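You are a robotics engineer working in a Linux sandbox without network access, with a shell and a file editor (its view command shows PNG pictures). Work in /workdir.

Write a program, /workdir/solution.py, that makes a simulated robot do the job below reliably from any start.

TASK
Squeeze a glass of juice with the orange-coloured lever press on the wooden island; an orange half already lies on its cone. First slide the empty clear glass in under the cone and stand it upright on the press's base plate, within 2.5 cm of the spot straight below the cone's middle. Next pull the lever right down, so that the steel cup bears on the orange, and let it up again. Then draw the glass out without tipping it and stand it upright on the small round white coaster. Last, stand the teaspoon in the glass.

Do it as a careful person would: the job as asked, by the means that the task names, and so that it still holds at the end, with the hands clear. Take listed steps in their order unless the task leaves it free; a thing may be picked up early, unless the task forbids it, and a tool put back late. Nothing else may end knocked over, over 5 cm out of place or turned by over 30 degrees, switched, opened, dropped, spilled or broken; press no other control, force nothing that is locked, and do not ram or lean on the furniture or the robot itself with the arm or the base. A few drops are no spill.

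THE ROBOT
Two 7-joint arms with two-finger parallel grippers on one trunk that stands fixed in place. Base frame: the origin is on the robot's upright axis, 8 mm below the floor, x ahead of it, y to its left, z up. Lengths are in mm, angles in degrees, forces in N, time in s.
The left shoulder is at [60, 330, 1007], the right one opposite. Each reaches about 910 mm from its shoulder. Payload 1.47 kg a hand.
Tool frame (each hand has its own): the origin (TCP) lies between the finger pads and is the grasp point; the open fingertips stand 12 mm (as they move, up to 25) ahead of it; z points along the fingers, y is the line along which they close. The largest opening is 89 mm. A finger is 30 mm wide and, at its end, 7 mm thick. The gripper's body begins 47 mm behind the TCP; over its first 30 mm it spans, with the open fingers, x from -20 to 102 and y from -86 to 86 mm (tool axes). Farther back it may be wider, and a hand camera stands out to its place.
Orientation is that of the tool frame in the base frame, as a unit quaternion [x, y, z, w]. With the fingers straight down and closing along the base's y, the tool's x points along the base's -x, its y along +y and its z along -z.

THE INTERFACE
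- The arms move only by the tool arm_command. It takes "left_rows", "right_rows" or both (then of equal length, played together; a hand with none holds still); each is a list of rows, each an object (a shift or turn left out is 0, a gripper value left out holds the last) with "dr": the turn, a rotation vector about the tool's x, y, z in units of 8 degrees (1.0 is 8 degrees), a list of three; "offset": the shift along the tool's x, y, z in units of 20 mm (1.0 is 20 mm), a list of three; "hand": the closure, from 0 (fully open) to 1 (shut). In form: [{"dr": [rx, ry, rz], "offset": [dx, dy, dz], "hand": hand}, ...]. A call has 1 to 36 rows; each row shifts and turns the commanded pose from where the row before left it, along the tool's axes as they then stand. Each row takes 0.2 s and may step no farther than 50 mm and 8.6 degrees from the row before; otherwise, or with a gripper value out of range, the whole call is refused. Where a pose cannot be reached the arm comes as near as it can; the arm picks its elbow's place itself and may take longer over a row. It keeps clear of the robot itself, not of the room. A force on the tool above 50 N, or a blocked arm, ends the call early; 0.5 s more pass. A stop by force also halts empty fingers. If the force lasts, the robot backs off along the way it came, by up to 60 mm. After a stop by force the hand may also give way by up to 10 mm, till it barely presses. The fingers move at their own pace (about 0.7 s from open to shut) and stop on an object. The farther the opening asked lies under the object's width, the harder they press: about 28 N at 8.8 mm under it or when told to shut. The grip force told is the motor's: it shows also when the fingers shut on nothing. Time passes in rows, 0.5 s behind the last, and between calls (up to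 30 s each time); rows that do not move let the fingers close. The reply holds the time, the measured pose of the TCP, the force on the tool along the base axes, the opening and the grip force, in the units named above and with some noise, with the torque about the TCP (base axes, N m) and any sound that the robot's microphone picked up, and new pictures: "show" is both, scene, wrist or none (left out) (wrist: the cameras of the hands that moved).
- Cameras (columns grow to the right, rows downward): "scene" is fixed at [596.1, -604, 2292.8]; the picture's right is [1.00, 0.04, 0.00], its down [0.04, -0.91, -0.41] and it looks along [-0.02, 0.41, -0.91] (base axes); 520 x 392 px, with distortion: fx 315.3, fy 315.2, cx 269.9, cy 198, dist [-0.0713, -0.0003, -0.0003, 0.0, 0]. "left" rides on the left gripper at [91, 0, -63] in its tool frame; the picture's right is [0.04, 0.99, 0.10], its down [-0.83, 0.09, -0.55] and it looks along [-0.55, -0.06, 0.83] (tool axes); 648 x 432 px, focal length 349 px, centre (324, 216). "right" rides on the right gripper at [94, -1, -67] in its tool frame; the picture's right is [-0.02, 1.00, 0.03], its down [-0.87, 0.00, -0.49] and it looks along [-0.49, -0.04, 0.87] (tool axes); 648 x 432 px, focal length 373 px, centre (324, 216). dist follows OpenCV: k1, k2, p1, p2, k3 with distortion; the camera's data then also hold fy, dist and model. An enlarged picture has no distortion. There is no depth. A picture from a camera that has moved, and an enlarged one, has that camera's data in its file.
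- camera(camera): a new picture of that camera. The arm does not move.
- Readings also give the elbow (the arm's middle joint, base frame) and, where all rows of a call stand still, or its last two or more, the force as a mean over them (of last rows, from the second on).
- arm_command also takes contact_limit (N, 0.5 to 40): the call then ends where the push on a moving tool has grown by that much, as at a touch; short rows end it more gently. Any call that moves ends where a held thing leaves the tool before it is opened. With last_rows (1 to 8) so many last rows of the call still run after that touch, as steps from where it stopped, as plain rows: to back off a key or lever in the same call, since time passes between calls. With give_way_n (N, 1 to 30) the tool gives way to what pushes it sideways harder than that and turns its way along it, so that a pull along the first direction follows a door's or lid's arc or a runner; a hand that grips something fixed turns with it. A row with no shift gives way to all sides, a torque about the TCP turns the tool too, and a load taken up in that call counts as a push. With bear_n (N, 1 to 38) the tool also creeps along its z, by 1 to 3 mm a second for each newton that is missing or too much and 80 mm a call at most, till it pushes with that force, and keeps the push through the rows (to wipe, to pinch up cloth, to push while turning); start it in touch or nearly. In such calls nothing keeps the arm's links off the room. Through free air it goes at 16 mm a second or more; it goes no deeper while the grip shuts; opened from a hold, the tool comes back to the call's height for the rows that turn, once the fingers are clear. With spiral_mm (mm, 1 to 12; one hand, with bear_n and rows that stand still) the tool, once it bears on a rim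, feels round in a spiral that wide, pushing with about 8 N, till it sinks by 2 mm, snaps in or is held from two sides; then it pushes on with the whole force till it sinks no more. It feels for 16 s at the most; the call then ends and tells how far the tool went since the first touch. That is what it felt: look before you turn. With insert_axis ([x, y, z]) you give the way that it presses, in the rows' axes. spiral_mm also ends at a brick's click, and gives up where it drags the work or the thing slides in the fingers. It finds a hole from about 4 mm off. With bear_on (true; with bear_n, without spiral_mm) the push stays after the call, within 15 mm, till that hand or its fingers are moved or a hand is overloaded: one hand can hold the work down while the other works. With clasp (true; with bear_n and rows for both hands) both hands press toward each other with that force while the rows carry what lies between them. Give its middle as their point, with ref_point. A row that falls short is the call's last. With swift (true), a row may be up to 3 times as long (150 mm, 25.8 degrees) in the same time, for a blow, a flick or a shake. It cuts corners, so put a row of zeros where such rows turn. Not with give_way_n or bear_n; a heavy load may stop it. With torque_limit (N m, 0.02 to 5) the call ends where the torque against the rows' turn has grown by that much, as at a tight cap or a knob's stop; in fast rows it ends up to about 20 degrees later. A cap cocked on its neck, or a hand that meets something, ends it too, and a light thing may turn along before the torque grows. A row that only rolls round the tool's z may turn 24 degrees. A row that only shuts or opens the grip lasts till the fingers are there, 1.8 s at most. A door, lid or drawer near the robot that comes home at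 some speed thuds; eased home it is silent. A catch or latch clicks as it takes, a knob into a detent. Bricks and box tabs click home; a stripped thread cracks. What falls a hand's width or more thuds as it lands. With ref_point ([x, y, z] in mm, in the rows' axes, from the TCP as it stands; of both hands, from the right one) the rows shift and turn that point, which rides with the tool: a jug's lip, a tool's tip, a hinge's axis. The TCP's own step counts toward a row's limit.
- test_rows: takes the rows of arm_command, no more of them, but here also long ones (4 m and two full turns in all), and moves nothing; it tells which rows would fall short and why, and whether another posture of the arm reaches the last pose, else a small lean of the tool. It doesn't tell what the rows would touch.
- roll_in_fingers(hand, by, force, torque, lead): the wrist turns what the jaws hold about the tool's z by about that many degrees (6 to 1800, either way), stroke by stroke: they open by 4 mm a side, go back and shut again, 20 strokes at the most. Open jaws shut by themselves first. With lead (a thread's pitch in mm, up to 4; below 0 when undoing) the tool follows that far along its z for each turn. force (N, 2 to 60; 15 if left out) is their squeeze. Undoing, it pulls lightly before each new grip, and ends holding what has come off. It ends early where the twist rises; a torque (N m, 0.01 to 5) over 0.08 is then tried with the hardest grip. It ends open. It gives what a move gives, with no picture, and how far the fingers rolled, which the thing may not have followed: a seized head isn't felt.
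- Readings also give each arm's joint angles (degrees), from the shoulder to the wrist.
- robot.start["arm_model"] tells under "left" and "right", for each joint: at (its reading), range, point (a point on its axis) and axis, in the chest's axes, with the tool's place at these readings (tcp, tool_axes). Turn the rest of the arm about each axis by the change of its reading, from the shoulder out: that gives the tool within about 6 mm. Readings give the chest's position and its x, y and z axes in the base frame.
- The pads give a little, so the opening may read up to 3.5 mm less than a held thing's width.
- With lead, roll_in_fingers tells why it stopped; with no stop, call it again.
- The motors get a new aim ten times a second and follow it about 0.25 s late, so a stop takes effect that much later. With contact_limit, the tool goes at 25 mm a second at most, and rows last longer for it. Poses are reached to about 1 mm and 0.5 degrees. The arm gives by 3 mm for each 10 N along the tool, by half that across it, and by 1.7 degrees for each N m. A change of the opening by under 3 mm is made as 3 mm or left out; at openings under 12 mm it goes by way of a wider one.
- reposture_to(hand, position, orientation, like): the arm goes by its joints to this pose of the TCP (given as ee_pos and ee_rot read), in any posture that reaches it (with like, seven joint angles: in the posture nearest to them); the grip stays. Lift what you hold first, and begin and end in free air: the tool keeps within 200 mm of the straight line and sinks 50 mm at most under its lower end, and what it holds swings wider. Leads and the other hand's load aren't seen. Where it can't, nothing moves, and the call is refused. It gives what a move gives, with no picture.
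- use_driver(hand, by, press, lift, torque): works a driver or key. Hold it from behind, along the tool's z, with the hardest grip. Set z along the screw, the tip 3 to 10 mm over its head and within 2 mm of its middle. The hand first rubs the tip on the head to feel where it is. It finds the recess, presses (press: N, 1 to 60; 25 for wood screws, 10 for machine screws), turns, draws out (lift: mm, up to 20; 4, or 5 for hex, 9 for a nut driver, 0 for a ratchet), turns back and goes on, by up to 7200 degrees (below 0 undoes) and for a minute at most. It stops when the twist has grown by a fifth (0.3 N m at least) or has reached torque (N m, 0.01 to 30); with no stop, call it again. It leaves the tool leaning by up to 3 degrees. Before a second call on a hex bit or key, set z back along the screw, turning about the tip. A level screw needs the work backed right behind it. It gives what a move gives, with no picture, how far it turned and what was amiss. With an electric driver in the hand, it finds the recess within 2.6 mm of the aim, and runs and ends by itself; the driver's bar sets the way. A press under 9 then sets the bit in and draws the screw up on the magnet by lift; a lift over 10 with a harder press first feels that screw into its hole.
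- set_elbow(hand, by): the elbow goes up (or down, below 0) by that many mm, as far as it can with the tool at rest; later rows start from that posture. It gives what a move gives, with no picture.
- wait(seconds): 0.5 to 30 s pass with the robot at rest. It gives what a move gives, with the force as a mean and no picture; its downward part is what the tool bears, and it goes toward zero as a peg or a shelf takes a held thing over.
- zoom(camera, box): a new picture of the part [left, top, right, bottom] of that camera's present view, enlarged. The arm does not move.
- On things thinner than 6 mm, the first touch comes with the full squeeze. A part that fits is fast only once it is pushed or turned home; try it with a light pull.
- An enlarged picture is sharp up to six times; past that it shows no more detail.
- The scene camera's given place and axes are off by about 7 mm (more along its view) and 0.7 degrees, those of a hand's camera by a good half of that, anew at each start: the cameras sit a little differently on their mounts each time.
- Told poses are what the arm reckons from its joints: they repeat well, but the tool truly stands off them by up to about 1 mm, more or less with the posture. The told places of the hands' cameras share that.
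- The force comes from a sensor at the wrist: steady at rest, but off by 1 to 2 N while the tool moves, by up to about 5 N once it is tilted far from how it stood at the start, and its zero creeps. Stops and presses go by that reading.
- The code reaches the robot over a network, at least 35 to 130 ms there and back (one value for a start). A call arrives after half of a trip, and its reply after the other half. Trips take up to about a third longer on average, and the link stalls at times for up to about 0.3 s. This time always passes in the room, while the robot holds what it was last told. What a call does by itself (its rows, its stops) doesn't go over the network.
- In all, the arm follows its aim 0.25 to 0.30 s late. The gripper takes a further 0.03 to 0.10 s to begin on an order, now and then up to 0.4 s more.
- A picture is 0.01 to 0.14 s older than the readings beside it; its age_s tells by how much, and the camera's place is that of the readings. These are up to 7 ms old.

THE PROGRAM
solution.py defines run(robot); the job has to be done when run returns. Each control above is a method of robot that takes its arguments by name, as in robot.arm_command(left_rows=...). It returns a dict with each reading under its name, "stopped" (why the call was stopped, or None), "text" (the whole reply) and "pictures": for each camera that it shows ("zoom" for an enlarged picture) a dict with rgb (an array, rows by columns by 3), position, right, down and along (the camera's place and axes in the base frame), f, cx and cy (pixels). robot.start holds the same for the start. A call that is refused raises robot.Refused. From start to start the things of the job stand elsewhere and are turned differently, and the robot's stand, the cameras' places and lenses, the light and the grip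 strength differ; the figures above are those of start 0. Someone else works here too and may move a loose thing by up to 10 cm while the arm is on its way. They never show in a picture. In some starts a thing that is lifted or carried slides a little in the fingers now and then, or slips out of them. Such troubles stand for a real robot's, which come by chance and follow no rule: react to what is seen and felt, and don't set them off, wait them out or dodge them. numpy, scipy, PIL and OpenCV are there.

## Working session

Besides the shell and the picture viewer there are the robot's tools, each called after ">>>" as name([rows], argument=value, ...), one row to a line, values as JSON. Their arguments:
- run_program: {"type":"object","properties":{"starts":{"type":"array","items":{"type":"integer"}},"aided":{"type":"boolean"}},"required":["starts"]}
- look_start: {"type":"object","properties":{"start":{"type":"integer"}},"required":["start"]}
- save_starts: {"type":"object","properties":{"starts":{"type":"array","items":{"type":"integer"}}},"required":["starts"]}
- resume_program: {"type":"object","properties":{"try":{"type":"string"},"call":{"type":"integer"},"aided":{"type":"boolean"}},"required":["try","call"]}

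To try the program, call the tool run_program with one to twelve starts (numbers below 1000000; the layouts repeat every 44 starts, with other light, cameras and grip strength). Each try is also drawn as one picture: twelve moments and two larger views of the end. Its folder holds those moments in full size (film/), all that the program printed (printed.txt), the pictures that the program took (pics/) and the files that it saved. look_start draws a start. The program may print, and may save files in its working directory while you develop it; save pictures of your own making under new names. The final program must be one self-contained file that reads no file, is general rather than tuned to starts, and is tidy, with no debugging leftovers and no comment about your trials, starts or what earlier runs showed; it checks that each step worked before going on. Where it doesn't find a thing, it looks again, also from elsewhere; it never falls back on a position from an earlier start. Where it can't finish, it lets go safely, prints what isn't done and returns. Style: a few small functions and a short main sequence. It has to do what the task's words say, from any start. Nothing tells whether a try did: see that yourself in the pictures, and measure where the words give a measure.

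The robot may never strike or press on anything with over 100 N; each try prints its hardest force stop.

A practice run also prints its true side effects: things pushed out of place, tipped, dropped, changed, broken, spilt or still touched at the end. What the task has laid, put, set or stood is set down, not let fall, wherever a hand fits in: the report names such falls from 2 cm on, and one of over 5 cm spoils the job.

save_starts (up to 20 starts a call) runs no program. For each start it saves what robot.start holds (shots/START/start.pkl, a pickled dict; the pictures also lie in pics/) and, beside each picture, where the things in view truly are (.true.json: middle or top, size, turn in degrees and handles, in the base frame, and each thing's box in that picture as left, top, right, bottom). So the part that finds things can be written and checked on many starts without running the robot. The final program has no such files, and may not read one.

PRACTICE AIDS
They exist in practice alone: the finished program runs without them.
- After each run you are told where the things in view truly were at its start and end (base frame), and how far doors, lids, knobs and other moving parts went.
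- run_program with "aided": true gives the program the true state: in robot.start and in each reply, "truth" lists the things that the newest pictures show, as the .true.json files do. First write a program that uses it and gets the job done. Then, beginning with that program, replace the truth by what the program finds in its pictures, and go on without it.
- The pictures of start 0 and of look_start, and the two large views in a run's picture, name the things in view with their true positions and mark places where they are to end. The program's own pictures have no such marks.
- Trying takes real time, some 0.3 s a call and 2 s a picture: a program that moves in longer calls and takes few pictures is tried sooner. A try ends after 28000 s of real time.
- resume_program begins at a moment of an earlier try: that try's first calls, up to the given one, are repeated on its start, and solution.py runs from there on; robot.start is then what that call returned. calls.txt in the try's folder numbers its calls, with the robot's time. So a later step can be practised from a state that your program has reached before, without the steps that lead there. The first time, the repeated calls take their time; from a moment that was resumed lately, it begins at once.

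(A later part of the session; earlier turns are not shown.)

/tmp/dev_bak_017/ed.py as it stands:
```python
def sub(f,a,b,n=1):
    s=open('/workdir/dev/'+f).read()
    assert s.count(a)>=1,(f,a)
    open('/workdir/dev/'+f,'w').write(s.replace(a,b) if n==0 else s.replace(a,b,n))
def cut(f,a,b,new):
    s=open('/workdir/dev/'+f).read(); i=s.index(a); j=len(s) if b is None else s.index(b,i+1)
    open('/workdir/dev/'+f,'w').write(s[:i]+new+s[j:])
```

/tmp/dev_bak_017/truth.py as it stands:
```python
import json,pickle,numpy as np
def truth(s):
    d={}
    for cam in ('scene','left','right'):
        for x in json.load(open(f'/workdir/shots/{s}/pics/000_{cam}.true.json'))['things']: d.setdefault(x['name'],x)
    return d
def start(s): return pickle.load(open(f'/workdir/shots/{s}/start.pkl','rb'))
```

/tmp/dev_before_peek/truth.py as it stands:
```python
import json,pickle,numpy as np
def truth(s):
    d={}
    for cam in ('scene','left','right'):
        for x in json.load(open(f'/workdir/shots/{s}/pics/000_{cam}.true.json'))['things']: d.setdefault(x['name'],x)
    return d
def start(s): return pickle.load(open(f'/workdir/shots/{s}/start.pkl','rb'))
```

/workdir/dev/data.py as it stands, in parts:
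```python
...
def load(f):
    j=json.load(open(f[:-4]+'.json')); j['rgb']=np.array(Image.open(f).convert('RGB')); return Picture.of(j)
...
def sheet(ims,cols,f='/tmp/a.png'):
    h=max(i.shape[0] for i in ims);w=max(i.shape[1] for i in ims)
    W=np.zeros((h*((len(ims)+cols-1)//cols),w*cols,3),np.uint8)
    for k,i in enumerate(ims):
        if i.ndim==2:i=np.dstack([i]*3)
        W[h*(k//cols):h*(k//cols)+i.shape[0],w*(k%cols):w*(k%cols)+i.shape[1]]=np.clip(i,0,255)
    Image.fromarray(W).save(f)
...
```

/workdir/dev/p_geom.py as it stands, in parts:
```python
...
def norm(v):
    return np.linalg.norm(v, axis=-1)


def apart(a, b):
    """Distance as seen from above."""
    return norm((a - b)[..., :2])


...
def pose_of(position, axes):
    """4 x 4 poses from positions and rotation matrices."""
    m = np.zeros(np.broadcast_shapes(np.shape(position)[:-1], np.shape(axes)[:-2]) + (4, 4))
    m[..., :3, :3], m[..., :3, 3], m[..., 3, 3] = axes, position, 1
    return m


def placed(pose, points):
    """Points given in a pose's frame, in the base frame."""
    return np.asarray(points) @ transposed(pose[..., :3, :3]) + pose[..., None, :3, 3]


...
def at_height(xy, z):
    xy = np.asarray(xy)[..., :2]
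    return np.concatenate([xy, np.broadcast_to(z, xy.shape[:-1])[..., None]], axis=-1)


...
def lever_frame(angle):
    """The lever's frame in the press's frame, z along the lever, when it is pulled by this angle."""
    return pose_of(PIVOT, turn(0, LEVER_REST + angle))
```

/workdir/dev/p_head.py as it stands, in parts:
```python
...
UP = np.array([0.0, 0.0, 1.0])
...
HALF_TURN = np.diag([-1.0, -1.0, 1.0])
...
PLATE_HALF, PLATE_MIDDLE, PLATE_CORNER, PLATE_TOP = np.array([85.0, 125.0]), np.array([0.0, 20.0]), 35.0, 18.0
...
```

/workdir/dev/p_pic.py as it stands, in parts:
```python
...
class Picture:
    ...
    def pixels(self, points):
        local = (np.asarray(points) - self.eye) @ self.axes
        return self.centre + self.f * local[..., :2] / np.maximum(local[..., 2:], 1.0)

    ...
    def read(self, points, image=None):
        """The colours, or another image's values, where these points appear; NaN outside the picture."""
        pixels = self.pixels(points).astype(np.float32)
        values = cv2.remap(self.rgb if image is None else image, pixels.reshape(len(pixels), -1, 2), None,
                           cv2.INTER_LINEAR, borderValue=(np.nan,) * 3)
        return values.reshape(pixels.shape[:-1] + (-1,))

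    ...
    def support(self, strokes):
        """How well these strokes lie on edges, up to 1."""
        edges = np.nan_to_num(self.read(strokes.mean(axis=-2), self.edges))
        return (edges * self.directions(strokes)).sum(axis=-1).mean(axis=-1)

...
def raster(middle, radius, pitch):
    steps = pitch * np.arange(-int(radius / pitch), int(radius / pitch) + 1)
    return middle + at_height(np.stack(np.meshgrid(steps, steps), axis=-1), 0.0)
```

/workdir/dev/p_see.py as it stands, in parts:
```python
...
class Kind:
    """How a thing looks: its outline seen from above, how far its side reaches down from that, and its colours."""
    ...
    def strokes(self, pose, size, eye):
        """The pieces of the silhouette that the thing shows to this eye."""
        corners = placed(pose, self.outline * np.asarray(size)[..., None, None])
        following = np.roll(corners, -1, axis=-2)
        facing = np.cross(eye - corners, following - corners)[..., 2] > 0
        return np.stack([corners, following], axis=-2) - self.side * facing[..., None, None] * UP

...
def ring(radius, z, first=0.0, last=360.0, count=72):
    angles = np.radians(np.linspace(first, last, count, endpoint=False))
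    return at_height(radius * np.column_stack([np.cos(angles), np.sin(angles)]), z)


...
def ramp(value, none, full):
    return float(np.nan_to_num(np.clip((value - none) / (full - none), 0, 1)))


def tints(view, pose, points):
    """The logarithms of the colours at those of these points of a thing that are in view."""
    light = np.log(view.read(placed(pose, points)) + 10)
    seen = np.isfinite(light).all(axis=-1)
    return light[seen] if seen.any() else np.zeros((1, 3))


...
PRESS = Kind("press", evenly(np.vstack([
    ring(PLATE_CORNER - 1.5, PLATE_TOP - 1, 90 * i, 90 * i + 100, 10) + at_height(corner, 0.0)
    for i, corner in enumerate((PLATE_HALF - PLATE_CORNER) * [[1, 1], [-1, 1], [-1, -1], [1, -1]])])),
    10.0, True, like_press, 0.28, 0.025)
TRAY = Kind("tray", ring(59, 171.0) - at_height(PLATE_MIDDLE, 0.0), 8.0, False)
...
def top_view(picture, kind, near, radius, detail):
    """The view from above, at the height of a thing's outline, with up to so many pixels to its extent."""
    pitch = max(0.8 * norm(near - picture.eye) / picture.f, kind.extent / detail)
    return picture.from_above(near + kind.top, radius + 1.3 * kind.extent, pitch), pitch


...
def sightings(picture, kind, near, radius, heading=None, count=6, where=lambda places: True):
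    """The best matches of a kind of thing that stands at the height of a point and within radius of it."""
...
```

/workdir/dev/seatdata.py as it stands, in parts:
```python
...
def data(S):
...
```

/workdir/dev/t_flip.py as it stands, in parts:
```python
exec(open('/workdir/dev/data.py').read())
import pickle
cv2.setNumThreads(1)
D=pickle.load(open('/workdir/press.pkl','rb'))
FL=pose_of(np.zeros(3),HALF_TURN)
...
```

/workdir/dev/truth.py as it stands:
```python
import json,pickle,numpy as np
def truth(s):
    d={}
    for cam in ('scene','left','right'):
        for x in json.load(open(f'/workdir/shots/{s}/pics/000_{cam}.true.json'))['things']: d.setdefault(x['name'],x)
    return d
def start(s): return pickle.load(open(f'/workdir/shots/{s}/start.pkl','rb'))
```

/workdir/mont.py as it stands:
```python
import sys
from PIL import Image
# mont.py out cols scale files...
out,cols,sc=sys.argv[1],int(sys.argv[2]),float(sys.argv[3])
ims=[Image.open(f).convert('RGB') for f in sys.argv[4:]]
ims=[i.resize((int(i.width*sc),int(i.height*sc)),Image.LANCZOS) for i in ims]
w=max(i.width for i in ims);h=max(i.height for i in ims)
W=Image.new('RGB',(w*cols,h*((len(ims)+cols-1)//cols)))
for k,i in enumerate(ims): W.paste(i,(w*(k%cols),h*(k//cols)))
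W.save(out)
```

View /workdir/pics/m.png

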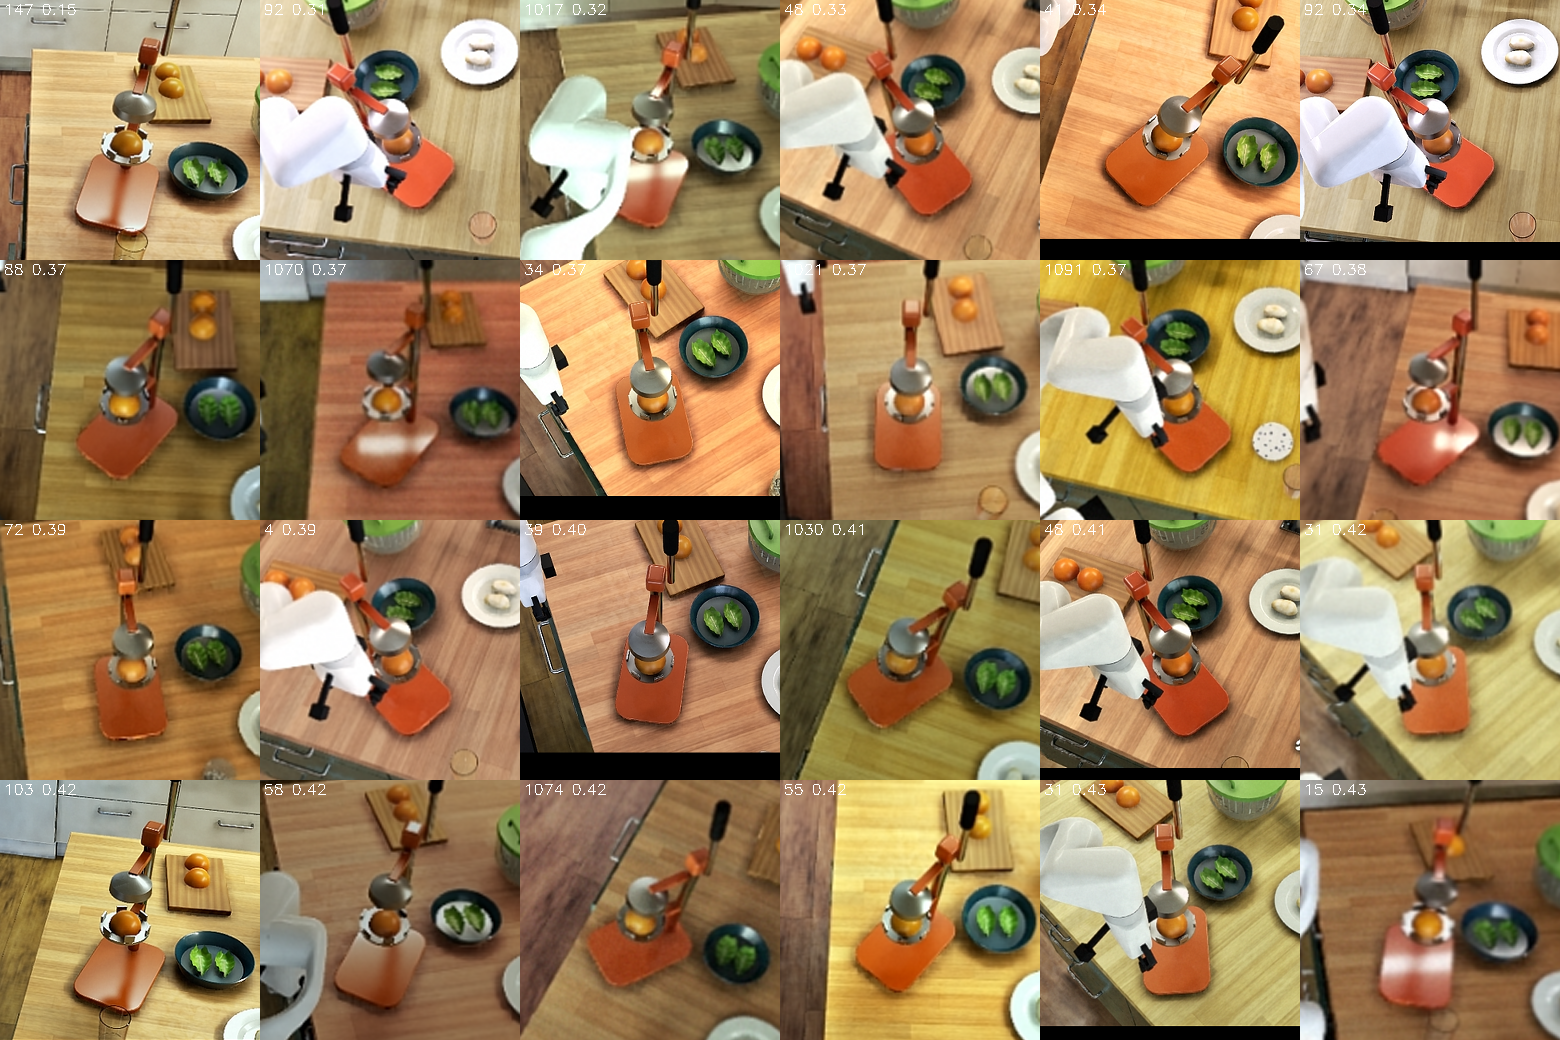

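```bash
cd /workdir && export OMP_NUM_THREADS=1 && cat > dev/t_flip2.py <<'E'
exec(open('/workdir/dev/data.py').read())
import pickle
cv2.setNumThreads(1)
D=pickle.load(open('/workdir/press.pkl','rb'))
FL=pose_of(np.zeros(3),HALF_TURN)
PM=at_height(PLATE_MIDDLE,0.0)
TR=Kind("tray",ring(59,171.0),8.0,False); CUP=Kind("cup",ring(49,275.0),3.0,False)
def feats(p,pose):
    base=pose@pose_of(-PM,np.eye(3)); o=base[:3,3]; F={}
    for K in (TR,CUP):
        if p.eye[2]<o[2]+K.top[2]+30: F[K.name]=0; continue
        v,pitch=top_view(p,K,o,10.0,20)
        F[K.name]=v.support(K.strokes(base,1.0,v.eye)+raster(np.zeros(3),6,2).reshape(-1,1,1,3)).max()
    def warm(pts):
        c=p.read(placed(base,pts)); return np.log((c[...,0]+10)/(c[...,2]+10))
    wo=warm(np.vstack([ring(r,z,count=12) for r,z in((10,200.),(20,190.),(25,182.))]))
    wt=warm(np.vstack([ring(r,175.) for r in (48,54)])); wc=warm(np.vstack([ring(r,z,count=24) for r,z in((40,280.),(25,292.))]))
    top=np.nanpercentile(np.r_[wo,warm(PRESS.outline*[.8,.85,1]+PM)],85)
    F['orange']=np.mean(wo>0.7*top); F['gt']=np.mean(wt<0.25*top); F['gc']=np.mean(wc<0.25*top)
    wout=warm(ring(72,175.)); F['gt2']=np.mean(np.nan_to_num(np.clip(3*(wout-warm(ring(51,175.))),-1,1)))
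    plate=tints(p,pose,PRESS.outline*[.8,.85,1])
    g=p.read(placed(base@lever_frame(0),np.linspace(170*UP,240*UP,8)))
    F['black']=ramp(np.median(plate[:,0])-np.median(np.log(g.max(axis=1)+10)),0.4,1.2)
    # rods
    k=min(1,norm(o-p.eye)/p.f/2.5)
    q=replace(p,rgb=cv2.resize(p.rgb,None,fx=k,fy=k,interpolation=cv2.INTER_AREA),f=p.f*k,centre=(p.centre+.5)*k-.5)
    def rod(a,b,r):
        pts=placed(base,np.linspace(a,b,20)); side=np.cross(pts[-1]-pts[0],pts-p.eye); side*=r/norm(side)[:,None]
        st=np.concatenate([np.stack([x[:-1],x[1:]],axis=1) for x in (pts+side,pts-side)])
        return q.support(st+raster(np.zeros(3),4,2).reshape(-1,1,1,3)).max()
    F['col']=rod([0,111,25],[0,111,330],14)
    L=lever_frame(0); F['grip']=rod(*placed(L,[[0,0,160],[0,0,245]]),13); F['rod']=rod(*placed(L,[[0,0,20],[0,0,150]]),7)
    return F
res=[]
for kind,n,f,pose,size,score,off,da in D:
    p=load(f); res.append((kind,n,f,feats(p,pose),feats(p,pose@FL)))
pickle.dump(res,open('/tmp/res.pkl','wb'))
for k in('scene','zoom','hand'):
    R=[r for r in res if r[0]==k]; print(k)
    for name in R[0][3]:
        a=np.array([r[3][name] for r in R]);b=np.array([r[4][name] for r in R])
        print('  %-7s true %s flip %s diff %s'%(name,*[' '.join('%5.2f'%x for x in np.percentile(v,[0,5,50,95])) for v in (a,b,a-b)]))
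E
time python3 dev/t_flip2.py 2>&1 | grep -v Warn
```

```text
scene
  tray    true  0.06  0.17  0.31  0.42 flip -0.05  0.03  0.12  0.20 diff -0.01  0.05  0.19  0.34
  cup     true  0.08  0.15  0.25  0.35 flip -0.07 -0.03  0.03  0.15 diff -0.06  0.05  0.22  0.34
  orange  true  0.00  0.03  0.33  0.94 flip  0.00  0.00  0.06  0.43 diff -0.28 -0.10  0.31  0.67
  gt      true  0.15  0.35  0.56  0.77 flip  0.00  0.03  0.35  0.56 diff -0.07  0.06  0.22  0.43
  gc      true  0.40  0.51  0.75  0.88 flip  0.10  0.21  0.35  0.61 diff -0.02  0.14  0.38  0.56
  gt2     true  0.07  0.36  0.73  0.83 flip -0.47 -0.34  0.03  0.36 diff  0.18  0.36  0.62  1.01
  black   true  0.43  1.00  1.00  1.00 flip  0.00  0.00  0.00  0.68 diff  0.00  0.32  1.00  1.00
  col     true  0.00  0.09  0.25  0.45 flip -0.10 -0.07  0.01  0.10 diff -0.09  0.02  0.25  0.47
  grip    true  0.02  0.21  0.76  0.86 flip -0.23 -0.14  0.05  0.29 diff -0.33  0.19  0.68  0.93
  rod     true  0.06  0.19  0.33  0.54 flip -0.17 -0.11  0.06  0.19 diff -0.08  0.07  0.27  0.54
zoom
  tray    true  0.06  0.18  0.32  0.43 flip -0.01  0.04  0.11  0.19 diff -0.08  0.05  0.19  0.35
  cup     true  0.04  0.16  0.27  0.35 flip -0.07 -0.02  0.04  0.16 diff -0.11  0.04  0.23  0.33
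  orange  true  0.00  0.03  0.40  0.89 flip  0.00  0.00  0.08  0.50 diff -0.33 -0.06  0.31  0.64
  gt      true  0.24  0.40  0.66  0.85 flip  0.01  0.04  0.38  0.54 diff -0.14  0.13  0.33  0.50
  gc      true  0.46  0.54  0.73  0.90 flip  0.15  0.23  0.38  0.60 diff  0.06  0.15  0.33  0.54
  gt2     true -0.16  0.37  0.72  0.82 flip -0.30 -0.26  0.01  0.32 diff  0.02  0.38  0.63  0.92
  black   true  1.00  1.00  1.00  1.00 flip  0.00  0.00  0.00  0.83 diff  0.00  0.17  1.00  1.00
  col     true -0.00  0.11  0.25  0.42 flip -0.08 -0.04  0.03  0.11 diff -0.12  0.04  0.22  0.44
  grip    true  0.04  0.26  0.78  0.87 flip -0.17 -0.11  0.03  0.23 diff -0.09  0.24  0.72  0.91
  rod     true  0.17  0.24  0.37  0.57 flip -0.17 -0.13  0.05  0.19 diff  0.02  0.14  0.32  0.63
hand
  tray    true  0.00  0.00  0.17  0.28 flip -0.05 -0.00  0.06  0.18 diff -0.10 -0.02  0.07  0.21
  cup     true  0.00  0.00  0.00  0.00 flip -0.02  0.00  0.00  0.00 diff  0.00  0.00  0.00  0.00
  orange  true  0.00  0.00  0.72  0.89 flip  0.00  0.00  0.22  0.60 diff -0.19 -0.03  0.39  0.64
  gt      true  0.00  0.00  0.50  0.72 flip  0.00  0.00  0.26  0.59 diff -0.20 -0.04  0.19  0.46
  gc      true  0.00  0.00  0.00  0.00 flip  0.00  0.00  0.00  0.00 diff -0.10  0.00  0.00  0.00
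  gt2     true -0.37 -0.21  0.09  0.42 flip -0.48 -0.38 -0.13  0.08 diff -0.25 -0.11  0.25  0.62
  black   true  0.00  0.00  0.00  0.00 flip  0.00  0.00  0.00  0.00 diff  0.00  0.00  0.00  0.00
  col     true -0.03  0.04  0.22  0.32 flip -0.08 -0.04  0.01  0.10 diff -0.09 -0.04  0.21  0.33
  grip    true  0.00  0.00  0.00  0.00 flip  0.00  0.00  0.00  0.00 diff  0.00  0.00  0.00  0.00
  rod     true  0.00  0.00  0.00  0.00 flip  0.00  0.00  0.00  0.00 diff -0.05  0.00  0.00  0.00
real	0m20.061s
user	0m18.867s
sys	0m1.172s
```

```bash
cd /workdir && export OMP_NUM_THREADS=1 && cat > /tmp/c.py <<'E'
exec(open('/workdir/dev/data.py').read())
import pickle
D=pickle.load(open('/workdir/press.pkl','rb')); res=pickle.load(open('/tmp/res.pkl','rb'))
def tot(F): return F['gt2']+F['orange']+2*F['col']+0.5*F['black']
R=sorted([(tot(r[3])-tot(r[4]),d) for r,d in zip(res,D) if d[0]=='hand'],key=lambda x:x[0])
print([round(float(r[0]),2) for r in R[:40]])
ims=[]
for s,(kind,n,f,pose,*_) in R[:8]+R[60::35]:
    p=load(f); im=p.rgb.copy(); base=pose@pose_of([0,-20,0],np.eye(3))
    for pts,c in ((ring(59,171.),(0,255,0)),(ring(51,175.),(0,0,255)),(np.linspace([0,111,25],[0,111,330],30),(0,255,255)),(PRESS.outline+[0,20,0],(0,255,0))):
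        for x,y in p.pixels(placed(base,pts)):
            if abs(x)+abs(y)<3000: cv2.circle(im,(int(x),int(y)),1,c,-1)
    cv2.putText(im,f'{n} {s:.2f}',(3,24),0,.8,(255,255,255),2); ims.append(cv2.resize(im,None,fx=.7,fy=.7,interpolation=cv2.INTER_AREA))
sheet(ims,4,'/workdir/pics/m.png')
E
python3 /tmp/c.py
```

```text
[-0.02, -0.0, 0.01, 0.01, 0.05, 0.08, 0.1, 0.11, 0.14, 0.15, 0.16, 0.25, 0.25, 0.26, 0.27, 0.27, 0.27, 0.3, 0.31, 0.31, 0.33, 0.33, 0.34, 0.34, 0.35, 0.35, 0.35, 0.37, 0.38, 0.39, 0.4, 0.4, 0.4, 0.41, 0.41, 0.42, 0.43, 0.45, 0.45, 0.46]
```

View /workdir/pics/m.png

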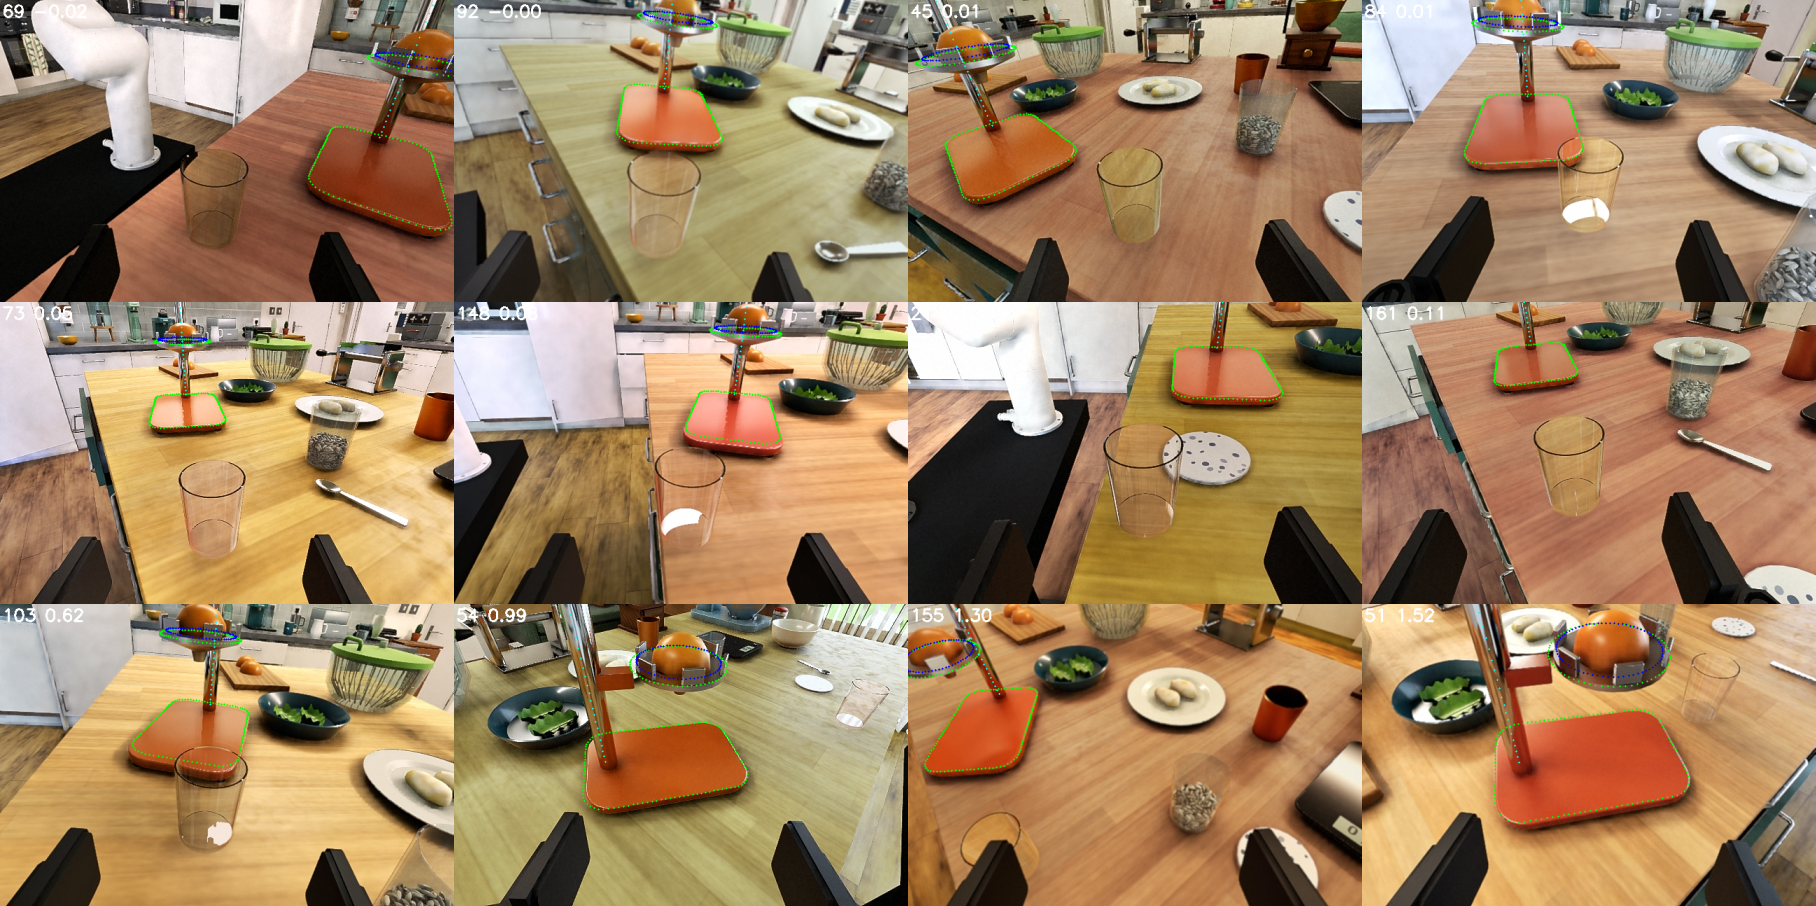

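```bash
cd /workdir && export OMP_NUM_THREADS=1 && cat > dev/falsedata.py <<'E'
exec(open('/workdir/dev/data.py').read())
import pickle
cv2.setNumThreads(1)
part=int(sys.argv[1])
D=pickle.load(open('/workdir/press.pkl','rb'))
K=replace(PRESS,likeness=lambda *a:1.0); out=[]
for kind,n,f,pose,size,score,off,da in [d for d in D if d[0]=='scene'][part::2]:
    p=load(f)
    for s in sightings(p,K,np.array([600,0,900.]),800.0,count=25):
        if apart(s.place,pose[:3,3])>12 and s.score>0.2: out.append((kind,n,f,s.pose,s.size,s.score,apart(s.place,pose[:3,3])))
pickle.dump(out,open(f'/workdir/false{part}.pkl','wb')); print(len(out))
E
(python3 dev/falsedata.py 0 & python3 dev/falsedata.py 1; wait) 2>&1 | tail; cat dev/ed.py
```

```text
4086
4071
def path(f): return '/workdir/dev/'+(f if '.' in f else f'p_{f}.py')
def sub(f,a,b,n=1):
    s=open(path(f)).read()
    assert s.count(a)>=1,(f,a)
    open(path(f),'w').write(s.replace(a,b) if n==0 else s.replace(a,b,n))
def cut(f,a,b,new):
    s=open(path(f)).read(); i=s.index(a); j=len(s) if b is None else s.index(b,i+1)
    open(path(f),'w').write(s[:i]+new+s[j:])
```

```bash
cd /workdir && export OMP_NUM_THREADS=1 && cat > dev/t_flip3.py <<'E'
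exec(open('/workdir/dev/data.py').read())
import pickle,functools,warnings
warnings.simplefilter('ignore')
cv2.setNumThreads(1)
load=functools.lru_cache(3)(load)
D=pickle.load(open('/workdir/press.pkl','rb')); N=pickle.load(open('/workdir/false0.pkl','rb'))+pickle.load(open('/workdir/false1.pkl','rb'))
FL=pose_of(np.zeros(3),HALF_TURN)
PM=at_height(PLATE_MIDDLE,0.0)
def feats(p,pose):
    base=pose@pose_of(-PM,np.eye(3)); o=base[:3,3]; F={}
    plate, wood = tints(p, pose, PRESS.outline * [0.8, 0.85, 1]), tints(p, pose, PRESS.outline * [1.35, 1.25, 0])
    F['red80']=np.percentile(plate[:, 0] - plate[:, 1], 80)
    allp=tints(p,pose,np.vstack([PRESS.outline*[k,k,1] for k in (0.3,0.6,0.9)]))
    F['red95']=np.percentile(allp[:, 0] - allp[:, 1], 95)
    F['bright']=ramp(np.median(plate[:, 0]) - np.percentile(wood[:, 0], 70), -0.7, -0.3)
    F['tray']=p.support(TRAY.strokes(pose, 1.0, p.eye) + raster(np.zeros(3), 6, 2).reshape(-1, 1, 1, 3)).max()
    def warm(pts):
        c=p.read(placed(base,pts)); return np.log((c[...,0]+10)/(c[...,2]+10))
    F['gt2']=np.mean(np.nan_to_num(np.clip(3*(warm(ring(72,175.))-warm(ring(51,175.))),-1,1)))
    F['gt3']=np.mean(np.nan_to_num(np.clip(3*(warm(ring(72,171.))-warm(ring(53,171.))),-1,1)))
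    F['og']=np.mean(np.nan_to_num(np.clip(1.5*(warm(ring(24,185.))-warm(ring(53,171.))),-1,1)))
    g=p.read(placed(base@lever_frame(0),np.linspace(170*UP,240*UP,8)))
    F['black']=ramp(np.median(plate[:,0])-np.median(np.log(g.max(axis=1)+10)),0.4,1.2)
    def rod(a,b,r):
        pts=placed(base,np.linspace(a,b,20)); side=np.cross(pts[-1]-pts[0],pts-p.eye); side*=r/norm(side)[:,None]
        st=np.concatenate([np.stack([x[:-1],x[1:]],axis=1) for x in (pts+side,pts-side)])
        return p.support(st+raster(np.zeros(3),4,2).reshape(-1,1,1,3)).max()
    F['col']=rod([0,111,25],[0,111,330],14)
    L=lever_frame(0); F['grip']=rod(*placed(L,[[0,0,160],[0,0,245]]),13)
    return F
res=[]
for kind,n,f,pose,size,score,off,da in D:
    p=load(f)
    if kind=='hand' and (norm(p.pixels(pose[:3,3])-p.centre)>70 and p.eye[2]<1300 or off>25): continue
    res.append((kind,n,f,score,feats(p,pose),feats(p,pose@FL)))
neg=[(n,f,score,off,feats(load(f),pose)) for kind,n,f,pose,size,score,off in N]
pickle.dump((res,neg),open('/tmp/res3.pkl','wb'))
E
time python3 dev/t_flip3.py
cat > /tmp/e.py <<'E'
import pickle,numpy as np
res,neg=pickle.load(open('/tmp/res3.pkl','rb'))
def ramp(v,a,b): return float(np.clip((v-a)/(b-a),0,1))
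V={'old':lambda F:ramp(F['red80'],.25,.55)*F['bright']*(.5+F['tray']+.4*F['black']),
'a':lambda F:ramp(F['red95'],.15,.5)*F['bright']*(.4+.5*F['gt3']+.4*F['black']+F['col']),
'b':lambda F:ramp(F['red95'],.15,.5)*F['bright']*(.4+.5*F['gt3']+.5*F['og']+.3*F['black']+F['col']),
'c':lambda F:ramp(F['red95'],.15,.5)*F['bright']*(.5+.5*F['gt3']+.5*F['og']+.3*F['black']),
'd':lambda F:ramp(F['red95'],.15,.5)*F['bright']*(.3+.5*F['gt3']+.5*F['og']+.3*F['black']+F['col']+.5*F['tray']),
}
for name,v in V.items():
    print(name)
    for k in('scene','zoom','hand'):
        R=[r for r in res if r[0]==k]
        a=np.array([r[3]*v(r[4]) for r in R]);b=np.array([r[3]*v(r[5]) for r in R])
        print('  ',k,len(R),'true',np.sort(a)[:5].round(2),np.median(a).round(2),'flip/true',np.sort(b/a)[-5:].round(2))
    c=np.array([r[2]*v(r[4]) for r in neg]); off=np.array([r[3] for r in neg])
    print('   false far',np.sort(c[off>100])[-6:].round(2),'near',np.sort(c[off<=100])[-6:].round(2))
E
python3 /tmp/e.py
```

```text
old
   scene 172 true [0.31 0.32 0.33 0.37 0.37] 0.56 flip/true [0.78 0.82 0.83 0.87 0.89]
   zoom 102 true [0.15 0.34 0.34 0.37 0.4 ] 0.59 flip/true [0.79 0.82 0.82 0.86 0.91]
   hand 114 true [0.03 0.2  0.23 0.26 0.27] 0.43 flip/true [1.12 1.12 1.13 1.27 1.44]
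   false far [0.26 0.28 0.29 0.3  0.31 0.32] near [0.24 0.25 0.28 0.33 0.36 0.38]
a
   scene 172 true [0.25 0.29 0.34 0.38 0.38] 0.66 flip/true [0.54 0.57 0.58 0.6  0.65]
   zoom 102 true [0.33 0.4  0.42 0.45 0.45] 0.72 flip/true [0.61 0.61 0.68 0.68 0.71]
   hand 114 true [0.16 0.21 0.21 0.21 0.27] 0.46 flip/true [0.88 0.89 0.9  0.92 0.97]
   false far [0.28 0.28 0.28 0.28 0.29 0.35] near [0.2  0.24 0.25 0.44 0.48 0.49]
b
   scene 172 true [0.36 0.36 0.38 0.39 0.44] 0.73 flip/true [0.49 0.49 0.51 0.63 0.66]
   zoom 102 true [0.35 0.48 0.49 0.5  0.52] 0.81 flip/true [0.48 0.48 0.51 0.52 0.54]
   hand 114 true [0.21 0.27 0.31 0.38 0.44] 0.7 flip/true [0.77 0.77 0.88 1.   1.02]
   false far [0.25 0.27 0.27 0.28 0.29 0.36] near [0.22 0.25 0.31 0.44 0.49 0.57]
c
   scene 172 true [0.3  0.37 0.38 0.42 0.43] 0.66 flip/true [0.51 0.51 0.54 0.69 0.7 ]
   zoom 102 true [0.31 0.45 0.46 0.46 0.47] 0.73 flip/true [0.51 0.53 0.54 0.55 0.58]
   hand 114 true [0.19 0.25 0.27 0.35 0.39] 0.65 flip/true [0.79 0.93 1.03 1.16 1.19]
   false far [0.29 0.29 0.31 0.32 0.36 0.39] near [0.24 0.28 0.36 0.38 0.43 0.45]
d
   scene 172 true [0.35 0.35 0.39 0.42 0.44] 0.74 flip/true [0.4  0.42 0.44 0.62 0.63]
   zoom 102 true [0.35 0.47 0.47 0.49 0.52] 0.84 flip/true [0.45 0.45 0.46 0.49 0.54]
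   hand 114 true [0.2  0.23 0.29 0.38 0.4 ] 0.69 flip/true [0.76 0.77 0.95 0.95 0.99]
   false far [0.23 0.24 0.25 0.25 0.25 0.33] near [0.21 0.26 0.31 0.41 0.48 0.55]
real	0m37.277s
user	0m36.355s
sys	0m0.775s
```

```bash
cd /workdir && export OMP_NUM_THREADS=1 && cat >> /tmp/e.py <<'E'
v=V['d']
R=[r for r in res if r[0]=='hand']
W=sorted(R,key=lambda r:-v(r[5])/v(r[4]))[:6]
print('WORST')
for r in W: print(r[2][14:],round(r[3],2),{k:round(float(x),2) for k,x in r[4].items()},round(v(r[5])/v(r[4]),2))
open('/tmp/files','w').write(' '.join(r[2] for r in W))
tr={r[1]:r[3]*v(r[4]) for r in res if r[0]=='scene'}
for r in sorted(neg,key=lambda r:-r[2]*v(r[4])/tr[r[0]])[:6]: print(r[0],round(r[3]),round(r[2]*v(r[4]),2),round(tr[r[0]],2))
E
python3 /tmp/e.py | sed -n '/WORST/,$p'; python3 mont.py pics/m.png 3 0.7 $(cat /tmp/files)
```

```text
WORST
033_start79/pics/098_right.png 0.29 {'red80': 0.32, 'red95': 0.58, 'bright': 1.0, 'tray': -0.04, 'gt2': 0.0, 'gt3': -0.03, 'og': 0.75, 'black': 0.0, 'col': 0.16, 'grip': 0.0} 0.99
029_start40/pics/068_right.png 0.51 {'red80': 0.88, 'red95': 0.93, 'bright': 1.0, 'tray': 0.03, 'gt2': -0.04, 'gt3': -0.12, 'og': 0.63, 'black': 0.0, 'col': 0.21, 'grip': 0.0} 0.95
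024_start92/pics/086_left.png 0.54 {'red80': 0.61, 'red95': 0.73, 'bright': 1.0, 'tray': 0.15, 'gt2': 0.08, 'gt3': 0.11, 'og': 0.7, 'black': 0.0, 'col': 0.08, 'grip': 0.0} 0.95
028_start69/pics/064_right.png 0.67 {'red80': 0.89, 'red95': 0.97, 'bright': 1.0, 'tray': 0.14, 'gt2': 0.16, 'gt3': 0.3, 'og': 0.72, 'black': 0.0, 'col': 0.08, 'grip': 0.0} 0.77
019_start15/pics/048_right.png 0.65 {'red80': 0.81, 'red95': 0.97, 'bright': 1.0, 'tray': 0.15, 'gt2': 0.35, 'gt3': 0.49, 'og': 0.77, 'black': 0.0, 'col': 0.04, 'grip': 0.0} 0.76
028_start73/pics/066_right.png 0.5 {'red80': 0.7, 'red95': 0.8, 'bright': 1.0, 'tray': 0.19, 'gt2': 0.3, 'gt3': 0.19, 'og': 0.83, 'black': 0.0, 'col': 0.08, 'grip': 0.0} 0.73
1011 14 0.55 0.69
1019 29 0.48 0.67
1007 391 0.33 0.49
1016 26 0.41 0.66
1017 533 0.17 0.35
1016 26 0.31 0.66
```

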